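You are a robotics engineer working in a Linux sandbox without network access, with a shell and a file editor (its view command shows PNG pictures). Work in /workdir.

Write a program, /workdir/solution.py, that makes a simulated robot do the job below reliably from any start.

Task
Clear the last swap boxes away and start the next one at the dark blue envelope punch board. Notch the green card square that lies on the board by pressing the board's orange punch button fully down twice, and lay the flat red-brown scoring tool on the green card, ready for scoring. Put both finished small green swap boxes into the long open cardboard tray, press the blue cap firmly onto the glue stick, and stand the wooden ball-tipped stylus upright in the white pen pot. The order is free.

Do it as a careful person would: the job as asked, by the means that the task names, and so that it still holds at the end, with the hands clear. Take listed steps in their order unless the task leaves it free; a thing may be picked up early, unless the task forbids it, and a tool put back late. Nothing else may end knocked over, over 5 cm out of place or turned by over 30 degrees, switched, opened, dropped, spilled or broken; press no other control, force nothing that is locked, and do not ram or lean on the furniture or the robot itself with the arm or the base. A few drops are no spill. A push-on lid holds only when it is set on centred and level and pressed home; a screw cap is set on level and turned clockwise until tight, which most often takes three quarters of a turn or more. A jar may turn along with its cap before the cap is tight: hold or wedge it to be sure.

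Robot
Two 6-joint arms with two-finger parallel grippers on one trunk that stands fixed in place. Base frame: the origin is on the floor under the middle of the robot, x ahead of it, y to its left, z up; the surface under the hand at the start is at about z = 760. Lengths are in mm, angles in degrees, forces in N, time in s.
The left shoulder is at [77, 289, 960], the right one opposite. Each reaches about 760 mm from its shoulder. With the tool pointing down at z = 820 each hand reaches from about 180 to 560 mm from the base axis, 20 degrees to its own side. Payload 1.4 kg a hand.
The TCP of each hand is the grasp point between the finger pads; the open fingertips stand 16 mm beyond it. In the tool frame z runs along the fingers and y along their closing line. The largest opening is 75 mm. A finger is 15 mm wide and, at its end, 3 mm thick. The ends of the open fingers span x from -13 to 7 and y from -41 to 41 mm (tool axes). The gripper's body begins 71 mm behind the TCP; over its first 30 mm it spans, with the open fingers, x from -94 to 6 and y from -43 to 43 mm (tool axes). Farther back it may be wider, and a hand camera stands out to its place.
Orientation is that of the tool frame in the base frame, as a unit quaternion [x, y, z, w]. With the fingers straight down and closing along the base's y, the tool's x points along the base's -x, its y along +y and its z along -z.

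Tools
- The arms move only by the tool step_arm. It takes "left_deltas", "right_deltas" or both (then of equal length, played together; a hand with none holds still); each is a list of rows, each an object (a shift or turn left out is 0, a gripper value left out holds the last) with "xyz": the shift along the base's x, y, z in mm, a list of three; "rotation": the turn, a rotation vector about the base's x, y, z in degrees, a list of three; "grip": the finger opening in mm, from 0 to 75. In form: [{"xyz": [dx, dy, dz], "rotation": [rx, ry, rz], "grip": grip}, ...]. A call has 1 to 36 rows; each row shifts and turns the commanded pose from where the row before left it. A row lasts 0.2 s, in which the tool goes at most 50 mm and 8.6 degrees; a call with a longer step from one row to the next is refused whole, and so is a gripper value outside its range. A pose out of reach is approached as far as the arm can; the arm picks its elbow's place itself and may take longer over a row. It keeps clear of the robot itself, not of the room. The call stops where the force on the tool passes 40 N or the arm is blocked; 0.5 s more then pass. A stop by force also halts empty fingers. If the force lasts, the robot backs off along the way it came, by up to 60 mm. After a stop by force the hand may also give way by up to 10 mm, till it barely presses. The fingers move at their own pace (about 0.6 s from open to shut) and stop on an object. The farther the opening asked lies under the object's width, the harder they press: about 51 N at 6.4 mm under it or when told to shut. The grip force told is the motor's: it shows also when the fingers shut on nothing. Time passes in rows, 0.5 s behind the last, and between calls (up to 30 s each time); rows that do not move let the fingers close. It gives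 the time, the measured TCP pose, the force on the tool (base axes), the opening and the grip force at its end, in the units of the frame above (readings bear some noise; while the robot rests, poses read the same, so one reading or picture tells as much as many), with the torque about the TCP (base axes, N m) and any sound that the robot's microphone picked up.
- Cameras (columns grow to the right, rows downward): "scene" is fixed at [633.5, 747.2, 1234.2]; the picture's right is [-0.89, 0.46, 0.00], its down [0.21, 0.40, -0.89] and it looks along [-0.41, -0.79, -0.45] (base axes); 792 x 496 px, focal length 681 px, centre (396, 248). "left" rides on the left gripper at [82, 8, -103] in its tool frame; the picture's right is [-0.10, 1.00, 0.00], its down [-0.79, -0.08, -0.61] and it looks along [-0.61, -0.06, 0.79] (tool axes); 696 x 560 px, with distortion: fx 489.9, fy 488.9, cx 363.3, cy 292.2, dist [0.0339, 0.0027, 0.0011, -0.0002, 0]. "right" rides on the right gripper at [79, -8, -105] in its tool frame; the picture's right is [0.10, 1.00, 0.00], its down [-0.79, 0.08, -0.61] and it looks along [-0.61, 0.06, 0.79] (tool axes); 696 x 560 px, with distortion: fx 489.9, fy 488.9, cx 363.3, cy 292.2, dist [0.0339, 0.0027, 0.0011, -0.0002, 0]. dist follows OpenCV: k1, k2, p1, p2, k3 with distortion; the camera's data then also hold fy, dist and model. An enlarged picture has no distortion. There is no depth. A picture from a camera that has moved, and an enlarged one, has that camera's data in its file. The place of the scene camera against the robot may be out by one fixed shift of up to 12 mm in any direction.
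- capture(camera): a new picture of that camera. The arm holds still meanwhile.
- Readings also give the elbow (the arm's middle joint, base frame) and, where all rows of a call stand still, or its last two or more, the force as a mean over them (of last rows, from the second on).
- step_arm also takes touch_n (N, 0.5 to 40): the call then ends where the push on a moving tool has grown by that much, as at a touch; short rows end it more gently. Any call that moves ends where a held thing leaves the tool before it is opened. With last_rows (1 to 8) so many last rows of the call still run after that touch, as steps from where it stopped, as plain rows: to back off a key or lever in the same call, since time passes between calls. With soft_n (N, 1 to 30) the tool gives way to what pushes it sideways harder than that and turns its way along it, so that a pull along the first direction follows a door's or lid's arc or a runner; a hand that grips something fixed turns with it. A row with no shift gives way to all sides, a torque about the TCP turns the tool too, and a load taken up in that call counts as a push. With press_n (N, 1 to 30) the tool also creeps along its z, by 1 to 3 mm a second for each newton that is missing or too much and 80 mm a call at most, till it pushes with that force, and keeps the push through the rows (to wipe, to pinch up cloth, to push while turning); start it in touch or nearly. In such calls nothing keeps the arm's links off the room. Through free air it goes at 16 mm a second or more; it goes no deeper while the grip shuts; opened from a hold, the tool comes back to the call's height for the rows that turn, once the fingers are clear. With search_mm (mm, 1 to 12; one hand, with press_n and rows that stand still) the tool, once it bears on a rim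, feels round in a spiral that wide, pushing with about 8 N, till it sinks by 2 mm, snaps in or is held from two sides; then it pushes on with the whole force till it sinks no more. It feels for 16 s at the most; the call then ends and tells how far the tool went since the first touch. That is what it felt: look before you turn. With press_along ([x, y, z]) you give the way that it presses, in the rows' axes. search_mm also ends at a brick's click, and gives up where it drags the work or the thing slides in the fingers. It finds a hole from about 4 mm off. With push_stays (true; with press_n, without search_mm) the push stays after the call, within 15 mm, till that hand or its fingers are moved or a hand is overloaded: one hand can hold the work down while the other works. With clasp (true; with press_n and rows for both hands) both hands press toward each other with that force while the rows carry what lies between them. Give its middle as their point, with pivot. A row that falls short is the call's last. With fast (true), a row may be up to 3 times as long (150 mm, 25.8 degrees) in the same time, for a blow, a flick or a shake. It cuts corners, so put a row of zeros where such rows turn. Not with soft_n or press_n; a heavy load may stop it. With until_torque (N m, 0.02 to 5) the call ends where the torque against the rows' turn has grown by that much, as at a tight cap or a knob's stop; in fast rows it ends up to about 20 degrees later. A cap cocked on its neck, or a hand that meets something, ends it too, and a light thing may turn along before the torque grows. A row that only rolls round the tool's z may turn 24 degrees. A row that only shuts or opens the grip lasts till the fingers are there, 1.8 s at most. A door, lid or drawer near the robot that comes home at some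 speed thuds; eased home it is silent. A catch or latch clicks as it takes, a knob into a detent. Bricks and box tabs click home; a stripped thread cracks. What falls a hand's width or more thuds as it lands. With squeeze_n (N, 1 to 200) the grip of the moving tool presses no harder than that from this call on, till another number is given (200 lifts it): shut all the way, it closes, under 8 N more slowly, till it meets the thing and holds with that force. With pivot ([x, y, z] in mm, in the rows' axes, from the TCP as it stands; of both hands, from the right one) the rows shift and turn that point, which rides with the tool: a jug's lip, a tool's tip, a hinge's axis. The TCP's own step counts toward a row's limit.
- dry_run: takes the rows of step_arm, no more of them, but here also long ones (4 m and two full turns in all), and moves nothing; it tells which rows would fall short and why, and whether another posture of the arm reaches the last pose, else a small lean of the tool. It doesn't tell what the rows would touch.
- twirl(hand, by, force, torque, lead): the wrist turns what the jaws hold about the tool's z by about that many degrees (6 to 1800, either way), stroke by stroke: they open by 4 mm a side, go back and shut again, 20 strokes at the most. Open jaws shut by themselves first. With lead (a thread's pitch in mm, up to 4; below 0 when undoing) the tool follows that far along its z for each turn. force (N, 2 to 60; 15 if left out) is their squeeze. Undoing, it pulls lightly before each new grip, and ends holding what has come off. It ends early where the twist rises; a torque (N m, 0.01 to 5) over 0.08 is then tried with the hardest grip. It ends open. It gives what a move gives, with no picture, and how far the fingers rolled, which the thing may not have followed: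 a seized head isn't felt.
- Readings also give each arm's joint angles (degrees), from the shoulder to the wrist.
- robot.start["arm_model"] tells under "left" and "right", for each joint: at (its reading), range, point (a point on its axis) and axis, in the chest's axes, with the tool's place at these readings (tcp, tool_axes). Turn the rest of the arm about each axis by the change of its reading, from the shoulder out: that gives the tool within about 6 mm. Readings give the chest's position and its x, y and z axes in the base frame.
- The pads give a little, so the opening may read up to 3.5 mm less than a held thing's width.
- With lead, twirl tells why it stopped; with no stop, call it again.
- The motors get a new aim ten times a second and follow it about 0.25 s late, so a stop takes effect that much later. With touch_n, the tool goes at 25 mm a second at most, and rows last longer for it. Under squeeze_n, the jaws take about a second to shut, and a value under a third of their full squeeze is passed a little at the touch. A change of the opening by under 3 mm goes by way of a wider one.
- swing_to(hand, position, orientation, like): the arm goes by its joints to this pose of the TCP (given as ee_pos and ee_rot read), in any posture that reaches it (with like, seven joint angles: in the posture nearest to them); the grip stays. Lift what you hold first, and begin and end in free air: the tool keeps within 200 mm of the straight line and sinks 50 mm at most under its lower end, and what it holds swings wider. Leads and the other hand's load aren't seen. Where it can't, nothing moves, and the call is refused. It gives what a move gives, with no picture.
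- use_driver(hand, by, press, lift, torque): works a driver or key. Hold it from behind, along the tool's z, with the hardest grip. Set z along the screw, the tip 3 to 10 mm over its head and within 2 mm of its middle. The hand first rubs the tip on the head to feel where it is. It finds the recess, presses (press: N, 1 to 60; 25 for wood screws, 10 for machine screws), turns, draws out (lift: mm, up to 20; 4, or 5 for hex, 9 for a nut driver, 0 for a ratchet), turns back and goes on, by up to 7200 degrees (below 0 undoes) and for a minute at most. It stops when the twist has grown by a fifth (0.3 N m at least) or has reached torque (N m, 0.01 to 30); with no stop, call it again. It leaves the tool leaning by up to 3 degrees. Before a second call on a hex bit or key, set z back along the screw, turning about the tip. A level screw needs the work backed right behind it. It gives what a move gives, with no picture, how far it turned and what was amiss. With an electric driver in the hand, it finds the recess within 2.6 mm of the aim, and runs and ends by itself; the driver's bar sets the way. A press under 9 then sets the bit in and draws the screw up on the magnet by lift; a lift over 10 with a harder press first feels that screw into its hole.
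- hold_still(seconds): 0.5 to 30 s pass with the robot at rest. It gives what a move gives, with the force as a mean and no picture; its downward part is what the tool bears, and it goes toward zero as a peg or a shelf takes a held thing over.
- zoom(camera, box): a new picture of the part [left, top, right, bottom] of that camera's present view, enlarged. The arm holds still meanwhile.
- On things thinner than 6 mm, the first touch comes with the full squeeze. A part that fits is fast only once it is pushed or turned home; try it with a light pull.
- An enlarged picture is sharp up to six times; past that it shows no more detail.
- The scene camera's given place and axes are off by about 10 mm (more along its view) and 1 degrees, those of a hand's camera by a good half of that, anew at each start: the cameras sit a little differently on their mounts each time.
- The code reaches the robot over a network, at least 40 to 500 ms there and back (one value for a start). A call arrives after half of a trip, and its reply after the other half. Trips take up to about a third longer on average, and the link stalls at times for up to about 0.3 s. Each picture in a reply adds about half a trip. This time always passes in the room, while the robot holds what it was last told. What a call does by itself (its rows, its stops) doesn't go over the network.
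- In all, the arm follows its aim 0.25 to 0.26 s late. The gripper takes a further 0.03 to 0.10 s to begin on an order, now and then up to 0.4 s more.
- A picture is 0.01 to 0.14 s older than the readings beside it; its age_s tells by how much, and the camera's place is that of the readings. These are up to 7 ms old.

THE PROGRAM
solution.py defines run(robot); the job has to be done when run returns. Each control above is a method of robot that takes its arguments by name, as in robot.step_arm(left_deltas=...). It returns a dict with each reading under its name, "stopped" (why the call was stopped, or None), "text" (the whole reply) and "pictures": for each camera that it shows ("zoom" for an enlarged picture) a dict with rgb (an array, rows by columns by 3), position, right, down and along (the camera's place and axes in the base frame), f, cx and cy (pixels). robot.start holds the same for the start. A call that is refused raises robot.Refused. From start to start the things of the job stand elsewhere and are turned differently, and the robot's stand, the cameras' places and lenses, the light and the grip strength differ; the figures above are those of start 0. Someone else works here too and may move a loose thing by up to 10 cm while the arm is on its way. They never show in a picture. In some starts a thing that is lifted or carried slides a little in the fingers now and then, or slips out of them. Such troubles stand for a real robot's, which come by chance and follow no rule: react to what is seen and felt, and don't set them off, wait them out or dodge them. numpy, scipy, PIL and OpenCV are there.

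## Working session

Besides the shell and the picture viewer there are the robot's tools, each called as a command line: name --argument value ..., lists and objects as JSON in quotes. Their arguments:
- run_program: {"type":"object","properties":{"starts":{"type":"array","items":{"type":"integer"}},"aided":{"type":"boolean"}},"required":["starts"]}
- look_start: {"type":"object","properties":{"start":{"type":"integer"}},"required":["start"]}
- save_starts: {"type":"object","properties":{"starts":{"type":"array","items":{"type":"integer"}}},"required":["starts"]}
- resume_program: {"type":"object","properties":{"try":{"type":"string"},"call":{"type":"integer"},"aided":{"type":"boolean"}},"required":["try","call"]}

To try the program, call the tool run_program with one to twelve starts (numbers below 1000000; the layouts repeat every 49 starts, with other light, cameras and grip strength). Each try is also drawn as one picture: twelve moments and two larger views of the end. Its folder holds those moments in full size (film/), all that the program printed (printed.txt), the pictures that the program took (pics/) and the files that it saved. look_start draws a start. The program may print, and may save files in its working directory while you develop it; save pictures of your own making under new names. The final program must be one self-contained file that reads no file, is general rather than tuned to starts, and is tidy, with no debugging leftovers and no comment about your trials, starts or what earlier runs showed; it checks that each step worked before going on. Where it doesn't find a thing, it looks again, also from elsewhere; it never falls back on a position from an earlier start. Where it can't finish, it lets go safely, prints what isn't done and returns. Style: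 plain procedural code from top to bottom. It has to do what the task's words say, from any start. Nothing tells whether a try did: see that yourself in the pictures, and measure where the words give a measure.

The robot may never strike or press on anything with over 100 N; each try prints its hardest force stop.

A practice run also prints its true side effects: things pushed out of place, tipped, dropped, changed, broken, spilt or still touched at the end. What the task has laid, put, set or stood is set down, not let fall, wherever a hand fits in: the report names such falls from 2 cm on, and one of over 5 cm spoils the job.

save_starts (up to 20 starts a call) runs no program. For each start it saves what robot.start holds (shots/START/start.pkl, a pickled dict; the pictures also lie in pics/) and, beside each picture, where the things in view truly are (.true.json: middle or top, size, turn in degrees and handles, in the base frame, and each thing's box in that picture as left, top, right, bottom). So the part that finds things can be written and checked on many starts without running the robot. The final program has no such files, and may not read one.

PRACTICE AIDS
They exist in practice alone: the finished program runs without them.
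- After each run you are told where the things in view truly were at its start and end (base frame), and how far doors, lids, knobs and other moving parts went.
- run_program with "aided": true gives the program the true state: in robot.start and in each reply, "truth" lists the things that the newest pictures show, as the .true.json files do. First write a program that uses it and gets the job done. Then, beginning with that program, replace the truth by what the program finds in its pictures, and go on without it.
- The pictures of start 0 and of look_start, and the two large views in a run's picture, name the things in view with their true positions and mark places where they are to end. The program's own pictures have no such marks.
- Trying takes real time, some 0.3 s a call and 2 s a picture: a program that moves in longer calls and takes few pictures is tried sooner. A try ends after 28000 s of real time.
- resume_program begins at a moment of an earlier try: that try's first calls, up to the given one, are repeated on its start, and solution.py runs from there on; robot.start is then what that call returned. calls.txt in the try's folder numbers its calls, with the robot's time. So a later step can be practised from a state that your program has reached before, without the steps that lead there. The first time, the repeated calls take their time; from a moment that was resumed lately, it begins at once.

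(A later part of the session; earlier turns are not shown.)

```bash
cd /workdir; cat dev/core.py | head -420
```

```text
from types import SimpleNamespace

import cv2
import numpy as np
from scipy.optimize import least_squares
from scipy.spatial.transform import Rotation

TABLE = 760.0
CARD_TOP, CARD_SIDE = TABLE + 8.7, 104.35
HANDS = ("left", "right")
JOINTS = [0, 1, 3, 4, 5, 6]
UP = np.array([0.0, 0.0, 1.0])
EMPTY = np.zeros((0, 4))


class Trouble(Exception):
    """A step did not work."""


# ---------------------------------------------------------------- geometry

def turn(rotvec):
    return Rotation.from_rotvec(rotvec, degrees=True).as_matrix()


def rotvec(matrix):
    return Rotation.from_matrix(matrix).as_rotvec(degrees=True)


def heading(yaw):
    a = np.radians(yaw)
    return np.stack([np.cos(a), np.sin(a), 0 * a], -1)


def bearing(vector):
    return np.degrees(np.arctan2(vector[..., 1], vector[..., 0]))


def wrap(angle, period=360.0):
    return (angle + period / 2) % period - period / 2


def attitude(yaw, tilt, roll=0.0):
    """Tool axes with the fingers leaning by tilt from straight down toward yaw, and by roll to the side of it."""
    angles = np.stack(np.broadcast_arrays(yaw, roll, 180.0 - tilt), -1)
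    return Rotation.from_euler("ZXY", angles.reshape(-1, 3), degrees=True).as_matrix().reshape(angles.shape + (3,))


def apply(matrix, vector):
    return np.einsum("...ij,...j->...i", matrix, vector)


def combinations(*values):
    return [grid.ravel() for grid in np.meshgrid(*values)]


def circle(radius, z, count=36):
    return radius * heading(np.arange(count) * 360 / count) + z * UP


def rectangle(length, width, z, step=1000.0):
    """Points round a level rectangle: its corners, and more at about that step."""
    corners = np.array([(1, 1, 1), (-1, 1, 1), (-1, -1, 1), (1, -1, 1), (1, 1, 1)]) * [length / 2, width / 2, z]
    return np.vstack([np.linspace(a, b, int(np.linalg.norm(b - a) / step) + 1, endpoint=False) for a, b in zip(corners, corners[1:])])


# ---------------------------------------------------------------- arm model

def make_arm(start, hand):
    model, chest = start["arm_model"][hand], np.array(start["chest position"])
    axes = np.array(model["axis"])[JOINTS]
    arm = SimpleNamespace(
        hand=hand, zero=np.array(model["at"])[JOINTS], limits=np.array(model["range"])[JOINTS],
        points=np.array(model["point"])[JOINTS] + chest, axes=axes / np.linalg.norm(axes, axis=1)[:, None],
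        tcp=np.array(model["tcp"]) + chest, tool=Rotation.from_matrix(np.array(model["tool_axes"]).T).as_matrix(),
        offsets=np.zeros(6), mount=np.zeros(6), foot=np.zeros(6), slack=np.zeros(6), lead=np.zeros(6), load=EMPTY,
        parked=False)
    place, axes = read_pose(start, hand)
    picture = start["pictures"][hand]
    arm.eye = axes.T @ (picture["position"] - place)
    arm.eye_axes = axes.T @ picture_axes(picture)
    arm.lens, arm.size = picture_lens(picture), np.array(picture["rgb"].shape[1::-1])
    return arm


SAG = np.array([0, 0.0008, 0.0015, 0.006, 0.006, 0])
BACKLASH = np.array([0.15, 0, 0, 0.05, 0.05, 0.04])
STIFFNESS = np.array([80.0, 80.0, 80.0, 10.0, 10.0, 10.0])
FRICTION = np.array([0.18, 0.6, 0.45, 0.32, 0.32, 0.35]) + BACKLASH


def forward(arm, q):
    """TCP, tool axes, joint points and joint axes for joint angles q (one set or many)."""
    rot, shift, points, axes = np.broadcast_to(np.eye(3), q.shape[:-1] + (3, 3)), 0.0, [], []
    for j in range(6):
        points.append(rot @ arm.points[j] + shift)
        axes.append(rot @ arm.axes[j])
        rot = rot @ turn((q[..., j:j + 1] - arm.zero[j]) * arm.axes[j])
        shift = points[j] - rot @ arm.points[j]
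    return rot @ arm.tcp + shift, rot @ arm.tool, np.stack(points, -2), np.stack(axes, -2)


def inverse(arm, place, axes, seed=None):
    """Joint angles for tool poses, and how far they fall short."""
    if seed is None:
        out = bearing(place - apply(axes, np.array([44.0, 0, 167])) - arm.points[0])
        roll = wrap(bearing(axes[..., 1]) - 90 - out)
        sign = arm.axes[0][2]
        seed = np.stack(np.broadcast_arrays(sign * out, 30.0, 80.0, 50.0, 90.0, -sign * roll), -1)
    q = np.clip(seed, *arm.limits.T)
    for _ in range(16):
        tcp, tool, points, pivots = forward(arm, q)
        miss = np.concatenate([place - tcp, 3 * rotvec(axes @ np.swapaxes(tool, -1, -2))], -1)
        rate = np.concatenate([np.radians(np.cross(pivots, tcp[..., None, :] - points)), 3 * pivots], -1)
        step = np.linalg.solve(rate @ np.swapaxes(rate, -1, -2) + 0.01 * np.eye(6), apply(rate, miss)[..., None])[..., 0]
        q = np.clip(q + step / np.maximum(1, np.abs(step).max(-1, keepdims=True) / 20), *arm.limits.T)
    return q, np.linalg.norm(miss, axis=-1)


def joint_errors(arm, q):
    """True minus read joint angles: the calibrated offsets and the wrist's sag under the hand."""
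    tcp, tool, points, axes = forward(arm, q)
    lever = np.cross((tcp + apply(tool, np.array([-40.0, 0, -110])))[..., None, :] - points, -UP)
    return arm.offsets + SAG * (lever * axes).sum(-1)


def read_pose(readings, hand):
    return np.array(readings[hand + "_ee_pos"]), Rotation.from_quat(readings[hand + "_ee_rot"]).as_matrix()


def read_joints(readings, hand):
    return np.array(readings[hand + "_joint angles"])[JOINTS]


def corrected(arm, q, slack, place, axes):
    """Where a frame that rides on the hand, read at this place with these axes, truly is."""
    read_tcp, read_tool = forward(arm, q)[:2]
    tcp, tool = forward(arm, q - slack + joint_errors(arm, q))[:2]
    change, lean = tool @ np.swapaxes(read_tool, -1, -2), turn(arm.foot[3:])
    return arm.points[0] + arm.foot[:3] + (tcp + apply(change, place - read_tcp) - arm.points[0]) @ lean.T, lean @ change @ axes


def true_pose(arm, q):
    return corrected(arm, q, 0.0, *forward(arm, q)[:2])


def hand_pose(job, arm):
    return corrected(arm, read_joints(job.now, arm.hand), arm.slack, *read_pose(job.now, arm.hand))


def joints_now(job, arm):
    return inverse(arm, *read_pose(job.now, arm.hand), read_joints(job.now, arm.hand))[0] - arm.slack


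def joints_for(arm, place, axes, seed=None):
    """Readings at which the hand is truly at this pose, and how far that falls short."""
    lean = turn(arm.foot[3:])
    place, axes = arm.points[0] + (place - arm.points[0] - arm.foot[:3]) @ lean, lean.T @ axes
    q = inverse(arm, place, axes, seed)[0]
    errors = joint_errors(arm, q)
    shifted = SimpleNamespace(**{**vars(arm), "limits": arm.limits + arm.offsets[:, None]})
    q, short = inverse(shifted, place, axes, q)
    return q - errors, short


# ---------------------------------------------------------------- room for the hand

BODY = np.array([(x, y, -88, 25) for x in (-14, -44, -74) for y in (-24, 24)]
                + [(-44, 0, -135, 40), (-44, 0, -190, 55), (25, 0, -120, 12), (55, 0, -118, 14), (88, 0, -114, 27)], float)
FINGER_BALLS = np.array([(-3, 2, 7, 6), (-4, 3, -7, 9), (-9, 5, -25, 13), (-5, 8, -46, 13), (-28, 8, -46, 16),
                         (-5, 12, -62, 13), (-35, 12, -62, 13), (-66, 12, -62, 14)], float)
STAND = np.array([153.0, 420.0, 847.0])
STAND_BALLS = np.array([(x, side * y, z, radius) for side in (-1, 1) for x, y, z, radius in (
    (-76, 31, -53, 46), (-3, 51, -68, 27), (-3, 30, -18, 27), (101, 0, -118, 21), (-44, 0, -135, 65))], float)
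KEEP_OFF = np.array([[0, 0, 38, 0, 10, 0], [0, 0, 8, 0, 10, 0]])
HOVER = 60.0
RIMS = {"tray": rectangle(197, 127, 28, 10), "pot": circle(39, 98, 24)}
POSTS = {"pot": (42, 108), "stick": (14, 88), "cap": (14, 29), "box": (30, 20), "button": (24, 22), "card": (90, 6)}


def kind_of(name):
    return name.split()[-1]


def obstacles(job, arm, at):
    """What is in the hand's way, as upright cylinders: x, y, radius, top.

    Of the thing at which it is to work only a rim counts, and the other arm will have made room by then.
    """
    posts = [(*one.points[0][:2], 55.0, 1010.0) for one in job.arms.values()] + job.clutter
    for name, thing in job.things.items():
        kind = kind_of(name)
        if kind in POSTS and name != at:
            posts.append((*thing.place[:2], POSTS[kind][0], thing.place[2] + POSTS[kind][1]))
        elif kind in RIMS:
            posts += [(x, y, 2.0, z) for x, y, z in placed(RIMS[kind], thing)]
    if not at:
        place, axes, points, _ = forward(other_arm(job, arm), read_joints(job.now, other_arm(job, arm).hand))
        parts = np.vstack([np.linspace(points[2], points[3], 5), place + BODY[:, :3] @ axes.T, place])
        posts += [(x, y, 50.0, 2000.0) for x, y, _ in parts]
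    return np.array(posts)


def other_arm(job, arm):
    return job.arms["left" if arm.hand == "right" else "right"]


def placed(points, thing):
    return thing.place + points @ turn(thing.yaw * UP).T


def clearance(job, arm, places, axes, opening, at=None):
    """How far the hand and its load stay from the table and the known things.

    Where it works at a thing, that thing does not count, and the fingers may touch the table.
    """
    load = EMPTY if at else arm.load
    balls = np.vstack([BODY, FINGER_BALLS, FINGER_BALLS * [1, -1, 1, 1], load])
    slides = np.repeat([0, 0.5, -0.5, 0], [len(BODY), len(FINGER_BALLS), len(FINGER_BALLS), len(load)])
    middles = places[:, None] + np.einsum("nij,bj->nbi", axes, balls[:, :3])
    middles += slides[:, None] * (np.reshape(opening, (-1, 1)) * axes[:, :, 1])[:, None]
    gaps = np.full(middles.shape[:2], np.inf)
    for x, y, radius, top in obstacles(job, arm, at):
        aside, above = np.hypot(middles[..., 0] - x, middles[..., 1] - y) - radius, middles[..., 2] - top
        gaps = np.minimum(gaps, np.hypot(np.maximum(aside, 0), np.maximum(above, 0)) + np.minimum(np.maximum(aside, above), 0))
    low = len(BODY) if at else len(balls)
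    gaps[:, :low] = np.minimum(gaps[:, :low], middles[:, :low, 2] - TABLE - 5)
    return (gaps - balls[:, 3]).min(1)


def off_stand(arm, q):
    """How far the hand is from where the robot halts it before its own stand."""
    places, axes = forward(arm, q)[:2]
    middles = places[:, None] + np.einsum("nij,bj->nbi", axes, STAND_BALLS[:, :3])
    return (np.linalg.norm(np.maximum(np.abs(middles) - STAND, 0), axis=-1) - STAND_BALLS[:, 3]).min(1)


YAW, TILT, ROLL, ASIDE, OPENING, LIKING = range(3, 9)


def make_ways(place, yaw, tilt, roll, aside, opening, liking):
    """Ways to work at a thing, as rows: the TCP and attitude in its frame, a shift to the side, the opening, a liking."""
    return np.stack(np.broadcast_arrays(*np.moveaxis(place, -1, 0), yaw, tilt, roll, aside, opening, liking), -1)


def stance(thing, ways):
    place = placed(ways[..., :3] + ways[..., ASIDE, None] * heading(ways[..., YAW] + 90), thing)
    return place, attitude(thing.yaw + ways[..., YAW], ways[..., TILT], ways[..., ROLL])


def perch(place, axes, hover):
    """Above a place of work and drawn back from it, so that the hand camera has it in view."""
    return place + hover * UP - axes[..., 2] * [60, 60, 0]


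def joint_room(arm, places, axes):
    """The joint readings for these poses, and how far they stay from the joints' ends and the robot's stand."""
    q, short = joints_for(arm, places, axes)
    spare = np.minimum(q - arm.limits[:, 0] - KEEP_OFF[0], arm.limits[:, 1] - q - KEEP_OFF[1]).min(1)
    return q, np.minimum(np.where(short < 0.5, 1.5 * spare, -1), 1.5 * off_stand(arm, q) + 1)


def rate(job, arm, name, ways, hover):
    """Score ways to work at a thing by the room that they leave the hand and the joints; -inf where one will not do."""
    rows, back = np.unique(ways.reshape(-1, ways.shape[-1]).round(1), axis=0, return_inverse=True)
    places, axes = stance(job.things[name], rows)
    room, ease = np.minimum(clearance(job, arm, places, axes, rows[:, OPENING], name), 15), np.zeros(len(rows))
    for halts in (places + hover * UP, perch(places, axes, hover), places):
        live = np.flatnonzero(room > 1)
        if len(live):
            q, spare = joint_room(arm, halts[live], axes[live])
            room[live] = np.minimum(room[live], spare)
            ease[live] = -np.abs(q - [0, 0, 100, 0, 90, 0]) @ [0, 0, 0.03, 0, 0.05, 0.02]
    scores = np.where(room > 1, room + ease - np.abs(rows[:, TILT:OPENING]) @ [0.06, 0.5, 0.35] + rows[:, LIKING], -np.inf)
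    return scores[back.ravel()].reshape(ways.shape[:-1])


# ---------------------------------------------------------------- moving

def send(job, arm, rows, **options):
    before, arm.parked = read_joints(job.now, arm.hand), False
    job.now = job.robot.step_arm(**{arm.hand + "_deltas": rows}, **options)
    arm.slack = np.clip(arm.slack + read_joints(job.now, arm.hand) - before, -BACKLASH, BACKLASH)
    return job.now["stopped"]


def drive(job, arm, aims, grip=None, rest=0, **options):
    """Command a list of joint angles, and keep track of how far the command leads the arm."""
    places, axes = forward(arm, np.vstack([joints_now(job, arm) + arm.lead, aims]))[:2]
    rows = []
    for shift, spin in zip(np.diff(places, axis=0), rotvec(axes[1:] @ np.swapaxes(axes[:-1], 1, 2))):
        parts = int(max(np.linalg.norm(shift) / 45, np.linalg.norm(spin) / 8)) + 1
        rows += [{"xyz": (shift / parts).tolist(), "rotation": (spin / parts).tolist()} for _ in range(parts)]
    if grip is not None:
        rows[0]["grip"] = float(grip)
    rows += [{}] * rest
    for first in range(0, len(rows), 36):
        stopped = send(job, arm, rows[first:first + 36], **options)
        if stopped or "out of reach" in job.now["text"] or "commanded pose is now" in job.now["text"]:
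            arm.lead = np.zeros(6)
            raise Trouble(stopped or "the arm fell short of its aim")
    arm.lead = aims[-1] - joints_now(job, arm)


def follow(job, arm, path, **options):
    """Drive through a list of joint readings, leading the command by what friction holds back."""
    lags = [np.clip(arm.lead, -FRICTION, FRICTION)]
    for step in np.diff(np.vstack([joints_now(job, arm), path]), axis=0):
        lags.append(np.clip(lags[-1] + 2 * step, -FRICTION, FRICTION))
    drive(job, arm, path + lags[1:], **options)


def push(job, arm, shift, pace=5.0, **options):
    """Shift the commanded pose, whether or not the hand can follow."""
    aim = joints_now(job, arm) + arm.lead
    place, axes = forward(arm, aim)[:2]
    count = int(np.linalg.norm(shift) / pace) + 1
    places = place + np.arange(1, count + 1)[:, None] / count * shift
    drive(job, arm, inverse(arm, places, np.tile(axes, (count, 1, 1)), np.tile(aim, (count, 1)))[0], **options)


def bear(job, arm, force, rows=4, **options):
    """Command the joints as far beyond where they stand as it takes to press with this force."""
    q = joints_now(job, arm)
    tcp, _, points, axes = forward(arm, q)
    lead = np.degrees(np.cross(axes, tcp - points) @ force / 1000 / STIFFNESS)
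    drive(job, arm, q + np.linspace(arm.lead, lead, rows + 1)[1:], **options)


def set_grip(job, arm, opening, **options):
    aim = joints_now(job, arm) + arm.lead
    send(job, arm, [{"grip": float(opening)}, {}], **options)
    arm.lead = aim - joints_now(job, arm)
    return job.now[arm.hand + "_opening"]


def eased(count):
    """Shares of a way for count rows, with a gentle start and end."""
    speed = np.minimum(1, np.minimum(np.arange(1, count + 1), np.arange(count, 0, -1)) / 2.5)
    return np.cumsum(speed)[:, None] / speed.sum()


def row_count(length, pace):
    return int(np.ceil(length / pace + 1.6)) if length > 0.4 * pace else 1


def paced(arm, path, pace=32.0):
    """A path of joint readings, cut into rows of a length that the arm can follow."""
    places, axes = forward(arm, path)[:2]
    steps = np.maximum(np.linalg.norm(np.diff(places, axis=0), axis=1),
                       5 * np.linalg.norm(rotvec(axes[1:] @ np.swapaxes(axes[:-1], 1, 2)), axis=1))
    way = np.r_[0, np.cumsum(steps + 1e-6)]
    shares = eased(row_count(way[-1], pace))[:, 0]
    return np.column_stack([np.interp(shares * way[-1], way, angles) for angles in path.T])


def swing(job, arm, place, axes, **options):
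    """Go to a true pose by the joints, in an arc that is high enough to clear what stands on the table."""
    end, short = joints_for(arm, place, axes)
    if short > 2:
        raise Trouble("out of reach")
    start, share = joints_now(job, arm), np.linspace(0, 1, 41)[:, None]
    bounds = np.min([start, end, arm.limits[:, 0] + 8], 0), np.max([start, end, arm.limits[:, 1] - 8], 0)
    arc, opening = np.minimum(1, 5 * np.minimum(share, 1 - share)), max(job.now[arm.hand + "_opening"], options.get("grip", 0))
    best, most = None, -np.inf
    for rise in (0, 4, 8, 14, 22, 32):
        along = share if rise < 8 else np.clip(1.25 * share - 0.125, 0, 1)
        path = np.clip(start + along * (end - start) - arc * [0, rise, 0.3 * rise, -rise, 0, 0], *bounds)
        room = np.minimum(clearance(job, arm, *true_pose(arm, path), opening), 3 * off_stand(arm, path) + 5)
        spare = (room - np.minimum(22, np.minimum(room[0] - 3 + 80 * share, room[-1] + 77 - 80 * share)[:, 0])).min()
        if spare > most + 1:
            best, most = path, spare
        if spare >= 0:
            break
    if most < -20:
        raise Trouble("there is no free way for the hand")
    follow(job, arm, paced(arm, best), **options)


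def line(job, arm, place, axes=None, pace=20.0, **options):
    """Go to a true pose in a straight line."""
    here, now = hand_pose(job, arm)
    spin = np.zeros(3) if axes is None else rotvec(axes @ now.T)
    share = eased(row_count(max(np.linalg.norm(place - here), 5 * np.linalg.norm(spin)), pace))
    seed = np.tile(read_joints(job.now, arm.hand), (len(share), 1))
    path = joints_for(arm, here + share * (place - here), turn(share * spin) @ now, seed)[0]
    follow(job, arm, path, **options)


def sink(job, arm, place, step=4.0, give=5.0):
    """Go down to a true place in short steps that make up for straying, or till the hand bears on something.

    Gives the height that is left.
    """
    radius = np.linalg.norm((place - arm.points[0])[:2])
    across = np.cross(UP, heading(bearing(place - arm.points[0]))) * arm.axes[0][2]
    miss, lag = place - hand_pose(job, arm)[0], 0.0
    for _ in range(40):
        if miss[2] > -1.5 or lag > give + 10 * (job.now[arm.hand + "_wrist_force"][2] < 3):
            break
        stuck = np.sign(miss @ across) * FRICTION[0] - np.clip(arm.lead[0], -FRICTION[0], FRICTION[0])
        nudge = 0.6 * np.radians(stuck) * radius * across * (abs(miss @ across) > 0.0012 * radius)
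        drop, before = min(-miss[2], step), miss[2]
        push(job, arm, np.r_[0.7 * miss[:2], -drop] + nudge, rest=1)
        miss = place - hand_pose(job, arm)[0]
        lag = max(0.0, lag + drop - (miss[2] - before) - 0.5)
    return -miss[2]


def park(job, arm):
    side = np.sign(arm.points[0][1])
    if not arm.parked:
        swing(job, arm, arm.points[0] * [1, 1, 0] + 250 * heading(60 * side) + 990 * UP, attitude(60.0 * side, 0.0))
    arm.parked = True


def take_turn(job, arm):
    """Clear the other arm out of the way of this one."""
    park(job, other_arm(job, arm))
    job.busy = arm
```

```bash
cd /workdir; sed -n 420,630p dev/core.py; cat dev/sight.py; cat dev/aided.py; cat dev/show.py dev/load.py dev/truth.py dev/montage.py
```

```text
    job.busy = arm
    return arm


def note(job, arm, *more):
    p,R=hand_pose(job,arm); n=job.now; h=arm.hand
    snd=[l for l in n['text'].split('\n') if l.startswith('heard')]
    print('%.0f'%n['time'],h[0],*more,p,'F',np.array(n.get(h+'_mean force',n[h+'_wrist_force'])),'o',n[h+'_opening'],(n['stopped'] or '')[:70],*snd,file=job.out)


# ---------------------------------------------------------------- pictures

def picture_axes(picture):
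    return Rotation.from_matrix(np.column_stack([picture["right"], picture["down"], picture["along"]])).as_matrix()


def picture_lens(picture):
    return np.array([[picture["f"], 0, picture["cx"]], [0, picture.get("fy", picture["f"]), picture["cy"]], [0, 0, 1]])


def make_view(picture, arm, readings):
    """A picture without lens distortion, with its colours as logarithmic ratios."""
    lens, rgb = picture_lens(picture), np.ascontiguousarray(picture["rgb"])
    if picture.get("dist") is not None:
        rgb = cv2.undistort(rgb, lens, np.array(picture["dist"], float))
    logs = np.log(cv2.GaussianBlur(rgb.astype(np.float32), (0, 0), 0.8) + 4)
    view = SimpleNamespace(rgb=rgb, lens=lens, light=logs[..., 1], red=logs[..., 0] - logs[..., 1],
                           blue=logs[..., 2] - logs[..., 1], arm=arm,
                           read=(np.array(picture["position"], float), picture_axes(picture)))
    view.place, view.axes = view.read
    view.free = np.pad(np.ones(np.subtract(rgb.shape[:2], 8), np.uint8), 4)
    if arm:
        view.q, view.slack = read_joints(readings, arm.hand), arm.slack
        view.opening = readings[arm.hand + "_opening"]
        locate_view(view)
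    return view


FINGER = [np.array(part, float) for part in (
    [(4, -1, 19), (4, 4, 19), (-9, -1, 19), (-9, 4, 19), (8, -1, -8), (8, 8, -8), (-16, -1, -8), (-16, 8, -8)],
    [(8, -1, -8), (8, 8, -8), (-16, -1, -8), (-16, 8, -8), (9, -1, -72), (9, 26, -52), (9, 29, -72), (-50, -1, -72)])]
RAIL = np.array([(x, y, z) for x in (-94, 9) for y in (-75, 75) for z in (-64, -100)], float)


def hand_pixels(view, points, mount):
    """Where points given in the tool frame show in that hand's camera."""
    arm = view.arm
    eye = SimpleNamespace(lens=view.lens, place=arm.eye + arm.eye_axes @ mount[:3], axes=arm.eye_axes @ turn(mount[3:]))
    return project(eye, points)


def locate_view(view):
    """Give a hand camera's view its true place, and mark what the gripper hides."""
    place, axes = corrected(view.arm, view.q, view.slack, *view.read)
    view.place, view.axes = place + axes @ view.arm.mount[:3], axes @ turn(view.arm.mount[3:])
    view.free = np.pad(np.ones(np.subtract(view.rgb.shape[:2], 12), np.uint8), 6)
    for part in [(part + [0, view.opening / 2, 0]) * [1, side, 1] for part in FINGER for side in (-1, 1)] + [RAIL]:
        pixels = np.clip(hand_pixels(view, part, view.arm.mount), -2e4, 2e4).astype(np.int32)
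        cv2.fillConvexPoly(view.free, cv2.convexHull(pixels), 0)


def snap(job, arm):
    return make_view(job.robot.capture(camera=arm.hand)["pictures"][arm.hand], arm, job.now)


def enlarged(job, arm, target, size):
    """An enlarged picture from the hand, of so many mm to either side of a target."""
    place, axes = hand_pose(job, arm)
    half = int(arm.lens[0, 0] * size / np.linalg.norm(target - place - axes @ arm.eye))
    middle = hand_pixels(SimpleNamespace(arm=arm, lens=arm.lens), (target - place) @ axes, arm.mount)
    middle = np.clip(middle, half, arm.size - half).astype(int)
    picture = job.robot.zoom(camera=arm.hand, box=[*(middle - half).tolist(), *(middle + half).tolist()])["pictures"]["zoom"]
    return make_view(picture, arm, job.now)


def sample(image, pixels):
    return cv2.remap(image.astype(np.float32), pixels.astype(np.float32), None, cv2.INTER_LINEAR, borderMode=cv2.BORDER_REPLICATE)


def project(view, points):
    seen = (points - view.place) @ view.axes @ view.lens.T
    return seen[..., :2] / np.maximum(seen[..., 2:], 1e-3)


def on_level(view, pixels, z):
    """Where the rays through these pixels meet the level z."""
    rays = np.concatenate([pixels, np.ones_like(pixels[..., :1])], -1) @ np.linalg.inv(view.lens).T @ view.axes.T
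    return view.place + rays * (z - view.place[2]) / np.minimum(rays[..., 2:], -1e-3)


def blobs(mask, least=30):
    """The outlines of a mask's patches."""
    found = cv2.findContours(mask.astype(np.uint8), cv2.RETR_EXTERNAL, cv2.CHAIN_APPROX_NONE)[0]
    return [outline[:, 0] for outline in found if cv2.contourArea(outline) >= least]


def in_the_clear(view, pixels, margin=3):
    clear = cv2.erode(view.free, np.ones((2 * margin + 1,) * 2, np.uint8))
    return clear[pixels[:, 1], pixels[:, 0]] > 0


# ---------------------------------------------------------------- calibration

def card_corners(view):
    """The pixels of the green card's four corners, or None."""
    best, most = None, 4500.0
    for outline in blobs((view.red < -0.4) & (view.blue < 0.12) & (view.free > 0), 400):
        area = cv2.contourArea(on_level(view, outline * 1.0, CARD_TOP)[:, :2].astype(np.float32))
        if most < area < 17000:
            best, most = outline, area
    if best is None:
        return None
    outward = np.roll(best, -4, 0) - np.roll(best, 4, 0)
    outward = outward[:, ::-1] * [-1, 1] / np.maximum(1, np.linalg.norm(outward, axis=1))[:, None]
    across = (best[:, None] + outward[:, None] * np.linspace(-5, 5, 41)[:, None]).astype(np.float32)
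    rgb = cv2.remap(view.rgb.astype(np.float32), across, None, cv2.INTER_LINEAR, borderMode=cv2.BORDER_REPLICATE)
    green = rgb[..., 1] - rgb[..., 0]
    inside, outside = green[:, :6].mean(1), green[:, -6:].mean(1)
    share = ((green - outside[:, None]) / np.maximum(inside - outside, 1)[:, None]).clip(0, 1).mean(1)
    on_board = rgb[:, -6:, 2].mean(1) > rgb[:, -6:, 1].mean(1)
    edge = (best + outward * (10.25 * share[:, None] - 5.125))[on_board & in_the_clear(view, best, 5)]
    if len(edge) < 100:
        return None
    flat = on_level(view, edge, CARD_TOP)
    run = flat[8:] - flat[:-8]
    yaw = bearing(heading(4 * bearing(run[np.linalg.norm(run, axis=1) < 15])).sum(0)) / 4
    lines = []
    for normal in heading(yaw + np.arange(0, 360, 90)):
        out, along = flat[4:-4] @ normal, flat[4:-4] @ np.cross(UP, normal)
        side = (out > out.max() - 9) & (np.abs(run @ normal) < 0.3 * np.linalg.norm(run, axis=1))
        if side.sum() < 20 or np.ptp(along[side]) < 35:
            return None
        dx, dy, x, y = cv2.fitLine(edge[4:-4][side].astype(np.float32), cv2.DIST_HUBER, 0.5, 0.01, 0.001).ravel()
        lines.append(np.cross([x, y, 1.0], [x + dx, y + dy, 1.0]))
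    corners = np.cross(lines, np.roll(lines, 1, 0))
    corners = corners[:, :2] / corners[:, 2:]
    flat = on_level(view, corners, CARD_TOP)
    sides = np.linalg.norm(flat - np.roll(flat, 1, 0), axis=1)
    return corners if np.abs(np.log(sides / CARD_SIDE)).max() < 0.25 else None


def card_pose(view, corners):
    flat = on_level(view, corners, CARD_TOP)
    return flat.mean(0), bearing(heading(4 * bearing(flat - np.roll(flat, 1, 0))).sum(0)) / 4


SPREAD = np.array([0.001, 0.4, 0.5, 3.0, 3.0, 3.5, 3.5, 3.5, 3.5, 0.35, 0.35, 0.35, 4.0, 1.0, 3.0, 0.15, 0.2, 0.3])
SIDE_SPREAD = 0.3
SHIFT_SIGMA, SHAPE_SIGMA = 0.5, 0.2


def set_errors(arm, x):
    """Joint offsets, camera mount and foot pose; the foot takes up the wrist's offsets, as the TCP reads about true."""
    side = np.sign(arm.points[0][1])
    arm.offsets, arm.mount = x[:6], x[6:12]
    arm.foot = x[12:] + [3.7 * x[3], 0, -4.0, 0.22 * side, -0.8, -0.3 * side * x[4]]


def calibrate(sightings):
    """Fit the arms' joint offsets, camera mounts and feet to every picture of the card."""
    arms = [seen[0][0].arm for seen in sightings]
    spread = np.r_[np.tile(SPREAD, len(arms)), 30, 30, 20, SIDE_SPREAD]
    middles, yaws = zip(*[card_pose(*one) for seen in sightings for one in seen])
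    guess = np.r_[np.median(middles, 0)[:2], bearing(heading(4 * np.array(yaws)).sum(0)) / 4, CARD_SIDE]

    def misses(x):
        card_x, card_y, yaw, side = guess + (x * spread)[-4:]
        out = []
        for arm, own, seen in zip(arms, (x * spread)[:-4].reshape(len(arms), -1), sightings):
            set_errors(arm, own)
            views, corners = zip(*seen)
            places, axes = corrected(arm, *map(np.array, zip(*[(view.q, view.slack, *view.read) for view in views])))
            flat = np.array([on_level(SimpleNamespace(lens=views[0].lens, place=place + rot @ own[6:9],
                                                      axes=rot @ turn(own[9:12])), pixels, CARD_TOP)
                             for place, rot, pixels in zip(places, axes, corners)])
            local = ((flat - [card_x, card_y, 0]) @ turn(yaw * UP))[..., :2]
            miss = local - np.sign(local - local.mean(1, keepdims=True)) * side / 2
            shift = miss.mean(1, keepdims=True)
            out += [(shift / SHIFT_SIGMA).ravel(), ((miss - shift) / SHAPE_SIGMA).ravel()]
        return np.concatenate(out)

    x = np.zeros(len(spread))
    for scale in (30.0, 2.0):
        x = least_squares(lambda x: np.r_[np.arcsinh(misses(x) / scale) * scale, x], x, max_nfev=25).x
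    return guess + (x * spread)[-4:], np.sqrt(np.mean(misses(x) ** 2))


def stations(job, arm, target, distances, lift):
    """Free hand poses whose camera has a target at these distances, lift degrees above its picture's middle."""
    yaw, tilt, distance = combinations(np.arange(-100, 101, 20.0), np.arange(-30, 41, 10.0), distances)
    axes = attitude(bearing(target - arm.points[0]) + yaw, tilt)
    ray = arm.eye_axes @ [0, -np.sin(np.radians(lift)), np.cos(np.radians(lift))]
    places = target - apply(axes, arm.eye + np.outer(distance, ray))
    q, spare = joint_room(arm, places, axes)
    good = (spare > 5) & (clearance(job, arm, places, axes, 75) > 22) & (np.abs(q[:, 4] - 90) < 45)
    if not good.any():
        raise Trouble("the hand has no room to look")
    return [values[good] for values in (places, axes, q, yaw, tilt, distance)]


def card_stations(job, arm, card, count=8):
    """Hand poses that see the card and differ as much as can be in their joint angles."""
    places, axes, q, _, _, distance = stations(job, arm, card, np.arange(240, 400, 35.0), 9.0)
    chosen = [np.argmin(distance)]
    while len(chosen) < count:
        chosen.append(np.argmax(np.linalg.norm(q[:, None] - q[chosen], axis=2).min(1)))
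    return [(places[i], axes[i]) for i in sorted(chosen, key=lambda i: q[i, 5])]
from core import *

# ---------------------------------------------------------------- looking for things

NAMES = ("card", "button", "tray", "pot", "stick", "cap", "first box", "second box", "tool", "stylus")
SURVEY = ((185, 0), (230, 55), (370, 35), (510, 25), (370, -15))


def find(job, views, name, near=None, reach=0):
    import aided
    return aided.find(job, views, name, near, reach)


def find_clutter(job, views):
    import aided
    return aided.clutter(job, views)


def look_at(job, arm, target, distance, twist=0.0):
    """A picture of a target from above, from about that distance and turned by about that twist."""
    places, axes, _, yaw, tilt, far = stations(job, arm, target, distance + np.arange(-90, 31, 30), 16.0)
    best = np.argmin(np.abs(yaw - twist) + np.abs(tilt + 5) + 0.3 * np.abs(far - distance))
    swing(job, arm, places[best], axes[best], rest=1, **({} if arm.load.size else {"grip": 75}))
    return snap(job, arm)


def survey(job, twist=0.0):
    """Look over the whole table with both hands, and note what is found."""
    views = []
    for arm in sorted(job.arms.values(), key=lambda arm: arm is not job.busy):
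        take_turn(job, arm)
        for radius, inward in SURVEY:
            target = arm.points[0] * [1, 1, 0] + radius * heading(-np.sign(arm.points[0][1]) * inward) + TABLE * UP
            views.append(look_at(job, arm, target, 390, twist))
    job.things = {}
    for name in NAMES:
        thing = find(job, views, name)
        if thing and not (job.held and job.held.name == name):
            job.things[name] = thing
    job.clutter = find_clutter(job, views)


def locate(job, name):
    """Make sure that a thing's place is known."""
    for twist in (0.0, 40.0, -40.0):
        if name not in job.things:
            survey(job, twist)
    if name not in job.things:
        raise Trouble(f"the {name} cannot be found")
    return job.things[name]


def still_there(job, arm, name):
    """Whether a thing shows, from where the hand is, about where it was; if not, it is looked for."""
    old = locate(job, name)
    thing = find(job, [snap(job, arm)], name, old, 15)
    if thing:
        job.things[name] = thing
        return True
    for twist in (0.0, 60.0, -60.0):
        thing = find(job, [look_at(job, arm, old.place, 360, twist)], name, old, 130)
        if thing:
            job.things[name] = thing
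            return False
    del job.things[name]
    locate(job, name)
    return False
import sys,pickle,os,traceback
import core,sight,steps
from steps import *
from lib import Log
np.set_printoptions(precision=1,suppress=True,linewidth=200)
TN={'orange punch button':'button','cardboard tray':'tray','glue stick':'stick','glue stick cap':'cap','scoring tool':'tool','ball stylus':'stylus','pen pot':'pot','card square':'card','swap box':'box'}
def truths(truth):
    out=[]
    for t in truth:
        if 'centre' not in t or t['name'] not in TN or (t['name']=='card square' and t['centre'][2]<766): continue
        n=TN[t['name']]; p=np.array(t['centre']); p[2]={'button':768.7,'card':768.7}.get(n) or t['foot_top_z'][0]
        out.append((n,SimpleNamespace(place=p,yaw=t.get('yaw',0) if n not in('stick','cap','pot','button') else 0.,t=t)))
    return out
def last_truth(job,count):
    T=[r['truth'] for n,k,r in job.robot.log if n=='capture' and k['camera']!='scene'][-count:]
    return [t for tr in T for t in tr]
def find(job,views,name,near,reach):
    c=[t for n,t in truths(last_truth(job,len(views))) if n==kind_of(name)]
    for t in c: t.place=t.place+job.shift
    if name=='stylus': c=[t for t in c if t.t['size'][2]<30 and t.t['foot_top_z'][1]<800]
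    if 'box' in name:
        o=job.things.get('second box' if name=='first box' else 'first box')
        c=[t for t in c if not o or np.linalg.norm((t.place-o.place)[:2])>25]
    if near: c=[t for t in c if np.linalg.norm((t.place-near.place)[:2])<reach]
    if not c: print('   not seen',name,near and near.place,reach,file=job.out); return None
    t=c[-1]
    if near and kind_of(name) in('box','tray'): t.yaw=near.yaw+wrap(t.yaw-near.yaw,180)
    if near and kind_of(name)=='card': t.yaw=near.yaw+wrap(t.yaw-near.yaw,90)
    if near and np.linalg.norm(t.place-near.place)>3: print('   moved',name,near.place,t.place,near.yaw,t.yaw,file=job.out)
    return t
def clutter(job,views):
    for t in last_truth(job,len(views)):
        if t['name']=='circle punch': return [(t['centre'][0]+dx,t['centre'][1]+dy,25,822) for dx in (-30,0,30) for dy in (0,-109)]
    return []
def watch(job):
    """print whatever has changed place, by the scene camera's truth"""
    r=job.robot.r.capture(camera='scene'); new={}
    for t in r['truth']:
        if 'centre' in t: new.setdefault(t['name'],[]).append((*t['centre'],t.get('yaw',0),t.get('tilt',0)))
    for n,l in new.items():
        for p in l:
            old=job.seen.get(n,[])
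            if old and len(old)>=len(l) and min(np.abs(np.subtract(p[:3],o[:3])).max() for o in old)>3 and not (job.held and TN.get(n)==kind_of(job.held.name)):
                print('   CHANGE %.0f'%job.now['time'],n,old,'->',p,'hand',hand_pose(job,job.busy)[0],file=job.out)
        if len(l)>=len(job.seen.get(n,[])): job.seen[n]=l
def make(robot):
    rb=Log(robot); job=SimpleNamespace(robot=rb,now=rb.start,things={},clutter=[(400,0,1000,860)],held=None,done=set(),presses=0,seen={})
    job.out=open('out.txt','w',buffering=1)
    return job
def begin(robot,state=None):
    job=make(robot); rb=job.robot
    if state:
        vars(job).update(pickle.load(open(state,'rb')))
        for a in job.arms.values(): a.parked=getattr(a,'parked',False)
        job.now=rb.hold_still(seconds=0.5); return job
    A=job.arms={h:make_arm(rb.start,h) for h in HANDS}; job.busy=A['left']
    c=[t for n,t in truths(rb.start['truth']) if n=='card'][0].place; S=[]
    for h in ('right','left'):
        arm=take_turn(job,A[h]); seen=[]
        for p,ax in card_stations(job,arm,c):
            swing(job,arm,p,ax,rest=1); v=snap(job,arm); k=card_corners(v)
            if k is not None: seen.append((v,k))
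        S.append(seen)
    card,res=calibrate(S); print(card,res,[len(s) for s in S],[(a.offsets,a.mount,a.foot) for a in A.values()],file=job.out)
    job.shift=np.r_[card[:2]-c[:2],0]
    return job
def keep(job,tag):
    pickle.dump({k:v for k,v in vars(job).items() if k not in('robot','now','out')},open(f'state_{tag}.pkl','wb')); print('STATE',tag,'calls',len(job.robot.log)-1,file=job.out)
import sys,pickle,glob,numpy as np
np.set_printoptions(precision=1,suppress=True,linewidth=200)
run=sys.argv[1]; h=sys.argv[2]; a,b=float(sys.argv[3]),float(sys.argv[4])
L=pickle.load(open(glob.glob(f'/workdir/runs/{run}*/log.pkl')[0],'rb'))
t=0
for i,(n,k,r) in enumerate(L):
    t=r.get('time',t)
    if not a<=t<=b: continue
    if 'time' not in r: print(i,n,k); continue
    rows=k.get(h+'_deltas',[])
    print(i,'%.0f'%t,len(rows),np.sum([x.get('xyz',[0,0,0]) for x in rows],0),np.array(r[h+'_ee_pos']),np.array(r[h+'_joint angles']),np.array(r[h+'_wrist_force']),r[h+'_opening'],(r['stopped'] or '')[:80],*[l[:250] for l in r['text'].split('\n') if not l.startswith(('left_','right_','left j','right j','chest','time','stop'))])
import sys; sys.path.insert(0,'/workdir/dev')
import core, pickle, glob
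from core import *
np.set_printoptions(precision=2,suppress=True,linewidth=200)
def load(run):
    L=pickle.load(open(run+'/log.pkl','rb')); st=L[0][2]
    A={h:make_arm(st,h) for h in HANDS}; V=[]; last=st
    for i,(n,k,r) in enumerate(L):
        if 'time' in r:
            for h in HANDS: A[h].slack=np.clip(A[h].slack+read_joints(r,h)-read_joints(last,h),-BACKLASH,BACKLASH)
            last=r
        for c in r['pictures']:
            h=k['camera'] if c=='zoom' else c
            if h in HANDS: v=make_view(r['pictures'][c],A[h],last); v.rd=last; v.call=i; v.zoom=c=='zoom'; v.truth=r.get('truth'); V.append(v)
    return L,A,V
def calibrated(run,most=8):
    L,A,V=load(run)
    S=[[(v,e) for v in V if v.arm.hand==h and v.opening>73 and not v.zoom for e in [card_corners(v)] if e is not None][:most] for h in HANDS]
    S=[s for s in S if s]
    card,res=calibrate(S)
    for v in V: locate_view(v)
    return L,A,V,card,res,S
import json,glob,pickle,numpy as np
def things(s):
    out=[]
    for c in ['scene','left','right']:
        for t in json.load(open(f'/workdir/shots/{s}/pics/000_{c}.true.json'))['things']:
            t2={k:v for k,v in t.items() if k!='box'}
            if t2 not in out: out.append(t2)
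    return out
if __name__=='__main__':
  from collections import defaultdict
  D=defaultdict(list)
  for s in range(39):
    for t in things(s):
        if 'centre' in t: D[t['name']].append((s,t))
  for n,l in D.items():
    print(n,len(l))
    if n in ('swap box','glue stick','glue stick cap','scoring tool','ball stylus','pen pot','envelope punch board','cardboard tray','orange punch button'):
        print('   ', ' | '.join(f"{s}:{int(t['centre'][0])},{int(t['centre'][1])},{int(t['centre'][2])} {int(t.get('yaw',0))}" for s,t in l))
        print('   sizes', set(tuple(t.get('size',[])) for s,t in l))
import sys, cv2, numpy as np
def montage(files, out, cols=3, scale=0.66, labels=None):
    ims=[]
    for i,f in enumerate(files):
        im=cv2.imread(f) if isinstance(f,str) else f
        im=cv2.resize(im,None,fx=scale,fy=scale,interpolation=cv2.INTER_AREA if scale<1 else cv2.INTER_CUBIC)
        lab=labels[i] if labels else (f[-28:] if isinstance(f,str) else str(i))
        cv2.putText(im,lab,(3,14),cv2.FONT_HERSHEY_SIMPLEX,0.45,(0,255,255),1)
        ims.append(im)
    h=max(i.shape[0] for i in ims); w=max(i.shape[1] for i in ims)
    rows=(len(ims)+cols-1)//cols
    M=np.zeros((rows*h,cols*w,3),np.uint8)
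    for i,im in enumerate(ims):
        M[i//cols*h:i//cols*h+im.shape[0], i%cols*w:i%cols*w+im.shape[1]]=im
    cv2.imwrite(out,M)
if __name__=='__main__':
    montage(sys.argv[4:],sys.argv[1],int(sys.argv[2]),float(sys.argv[3]))
```

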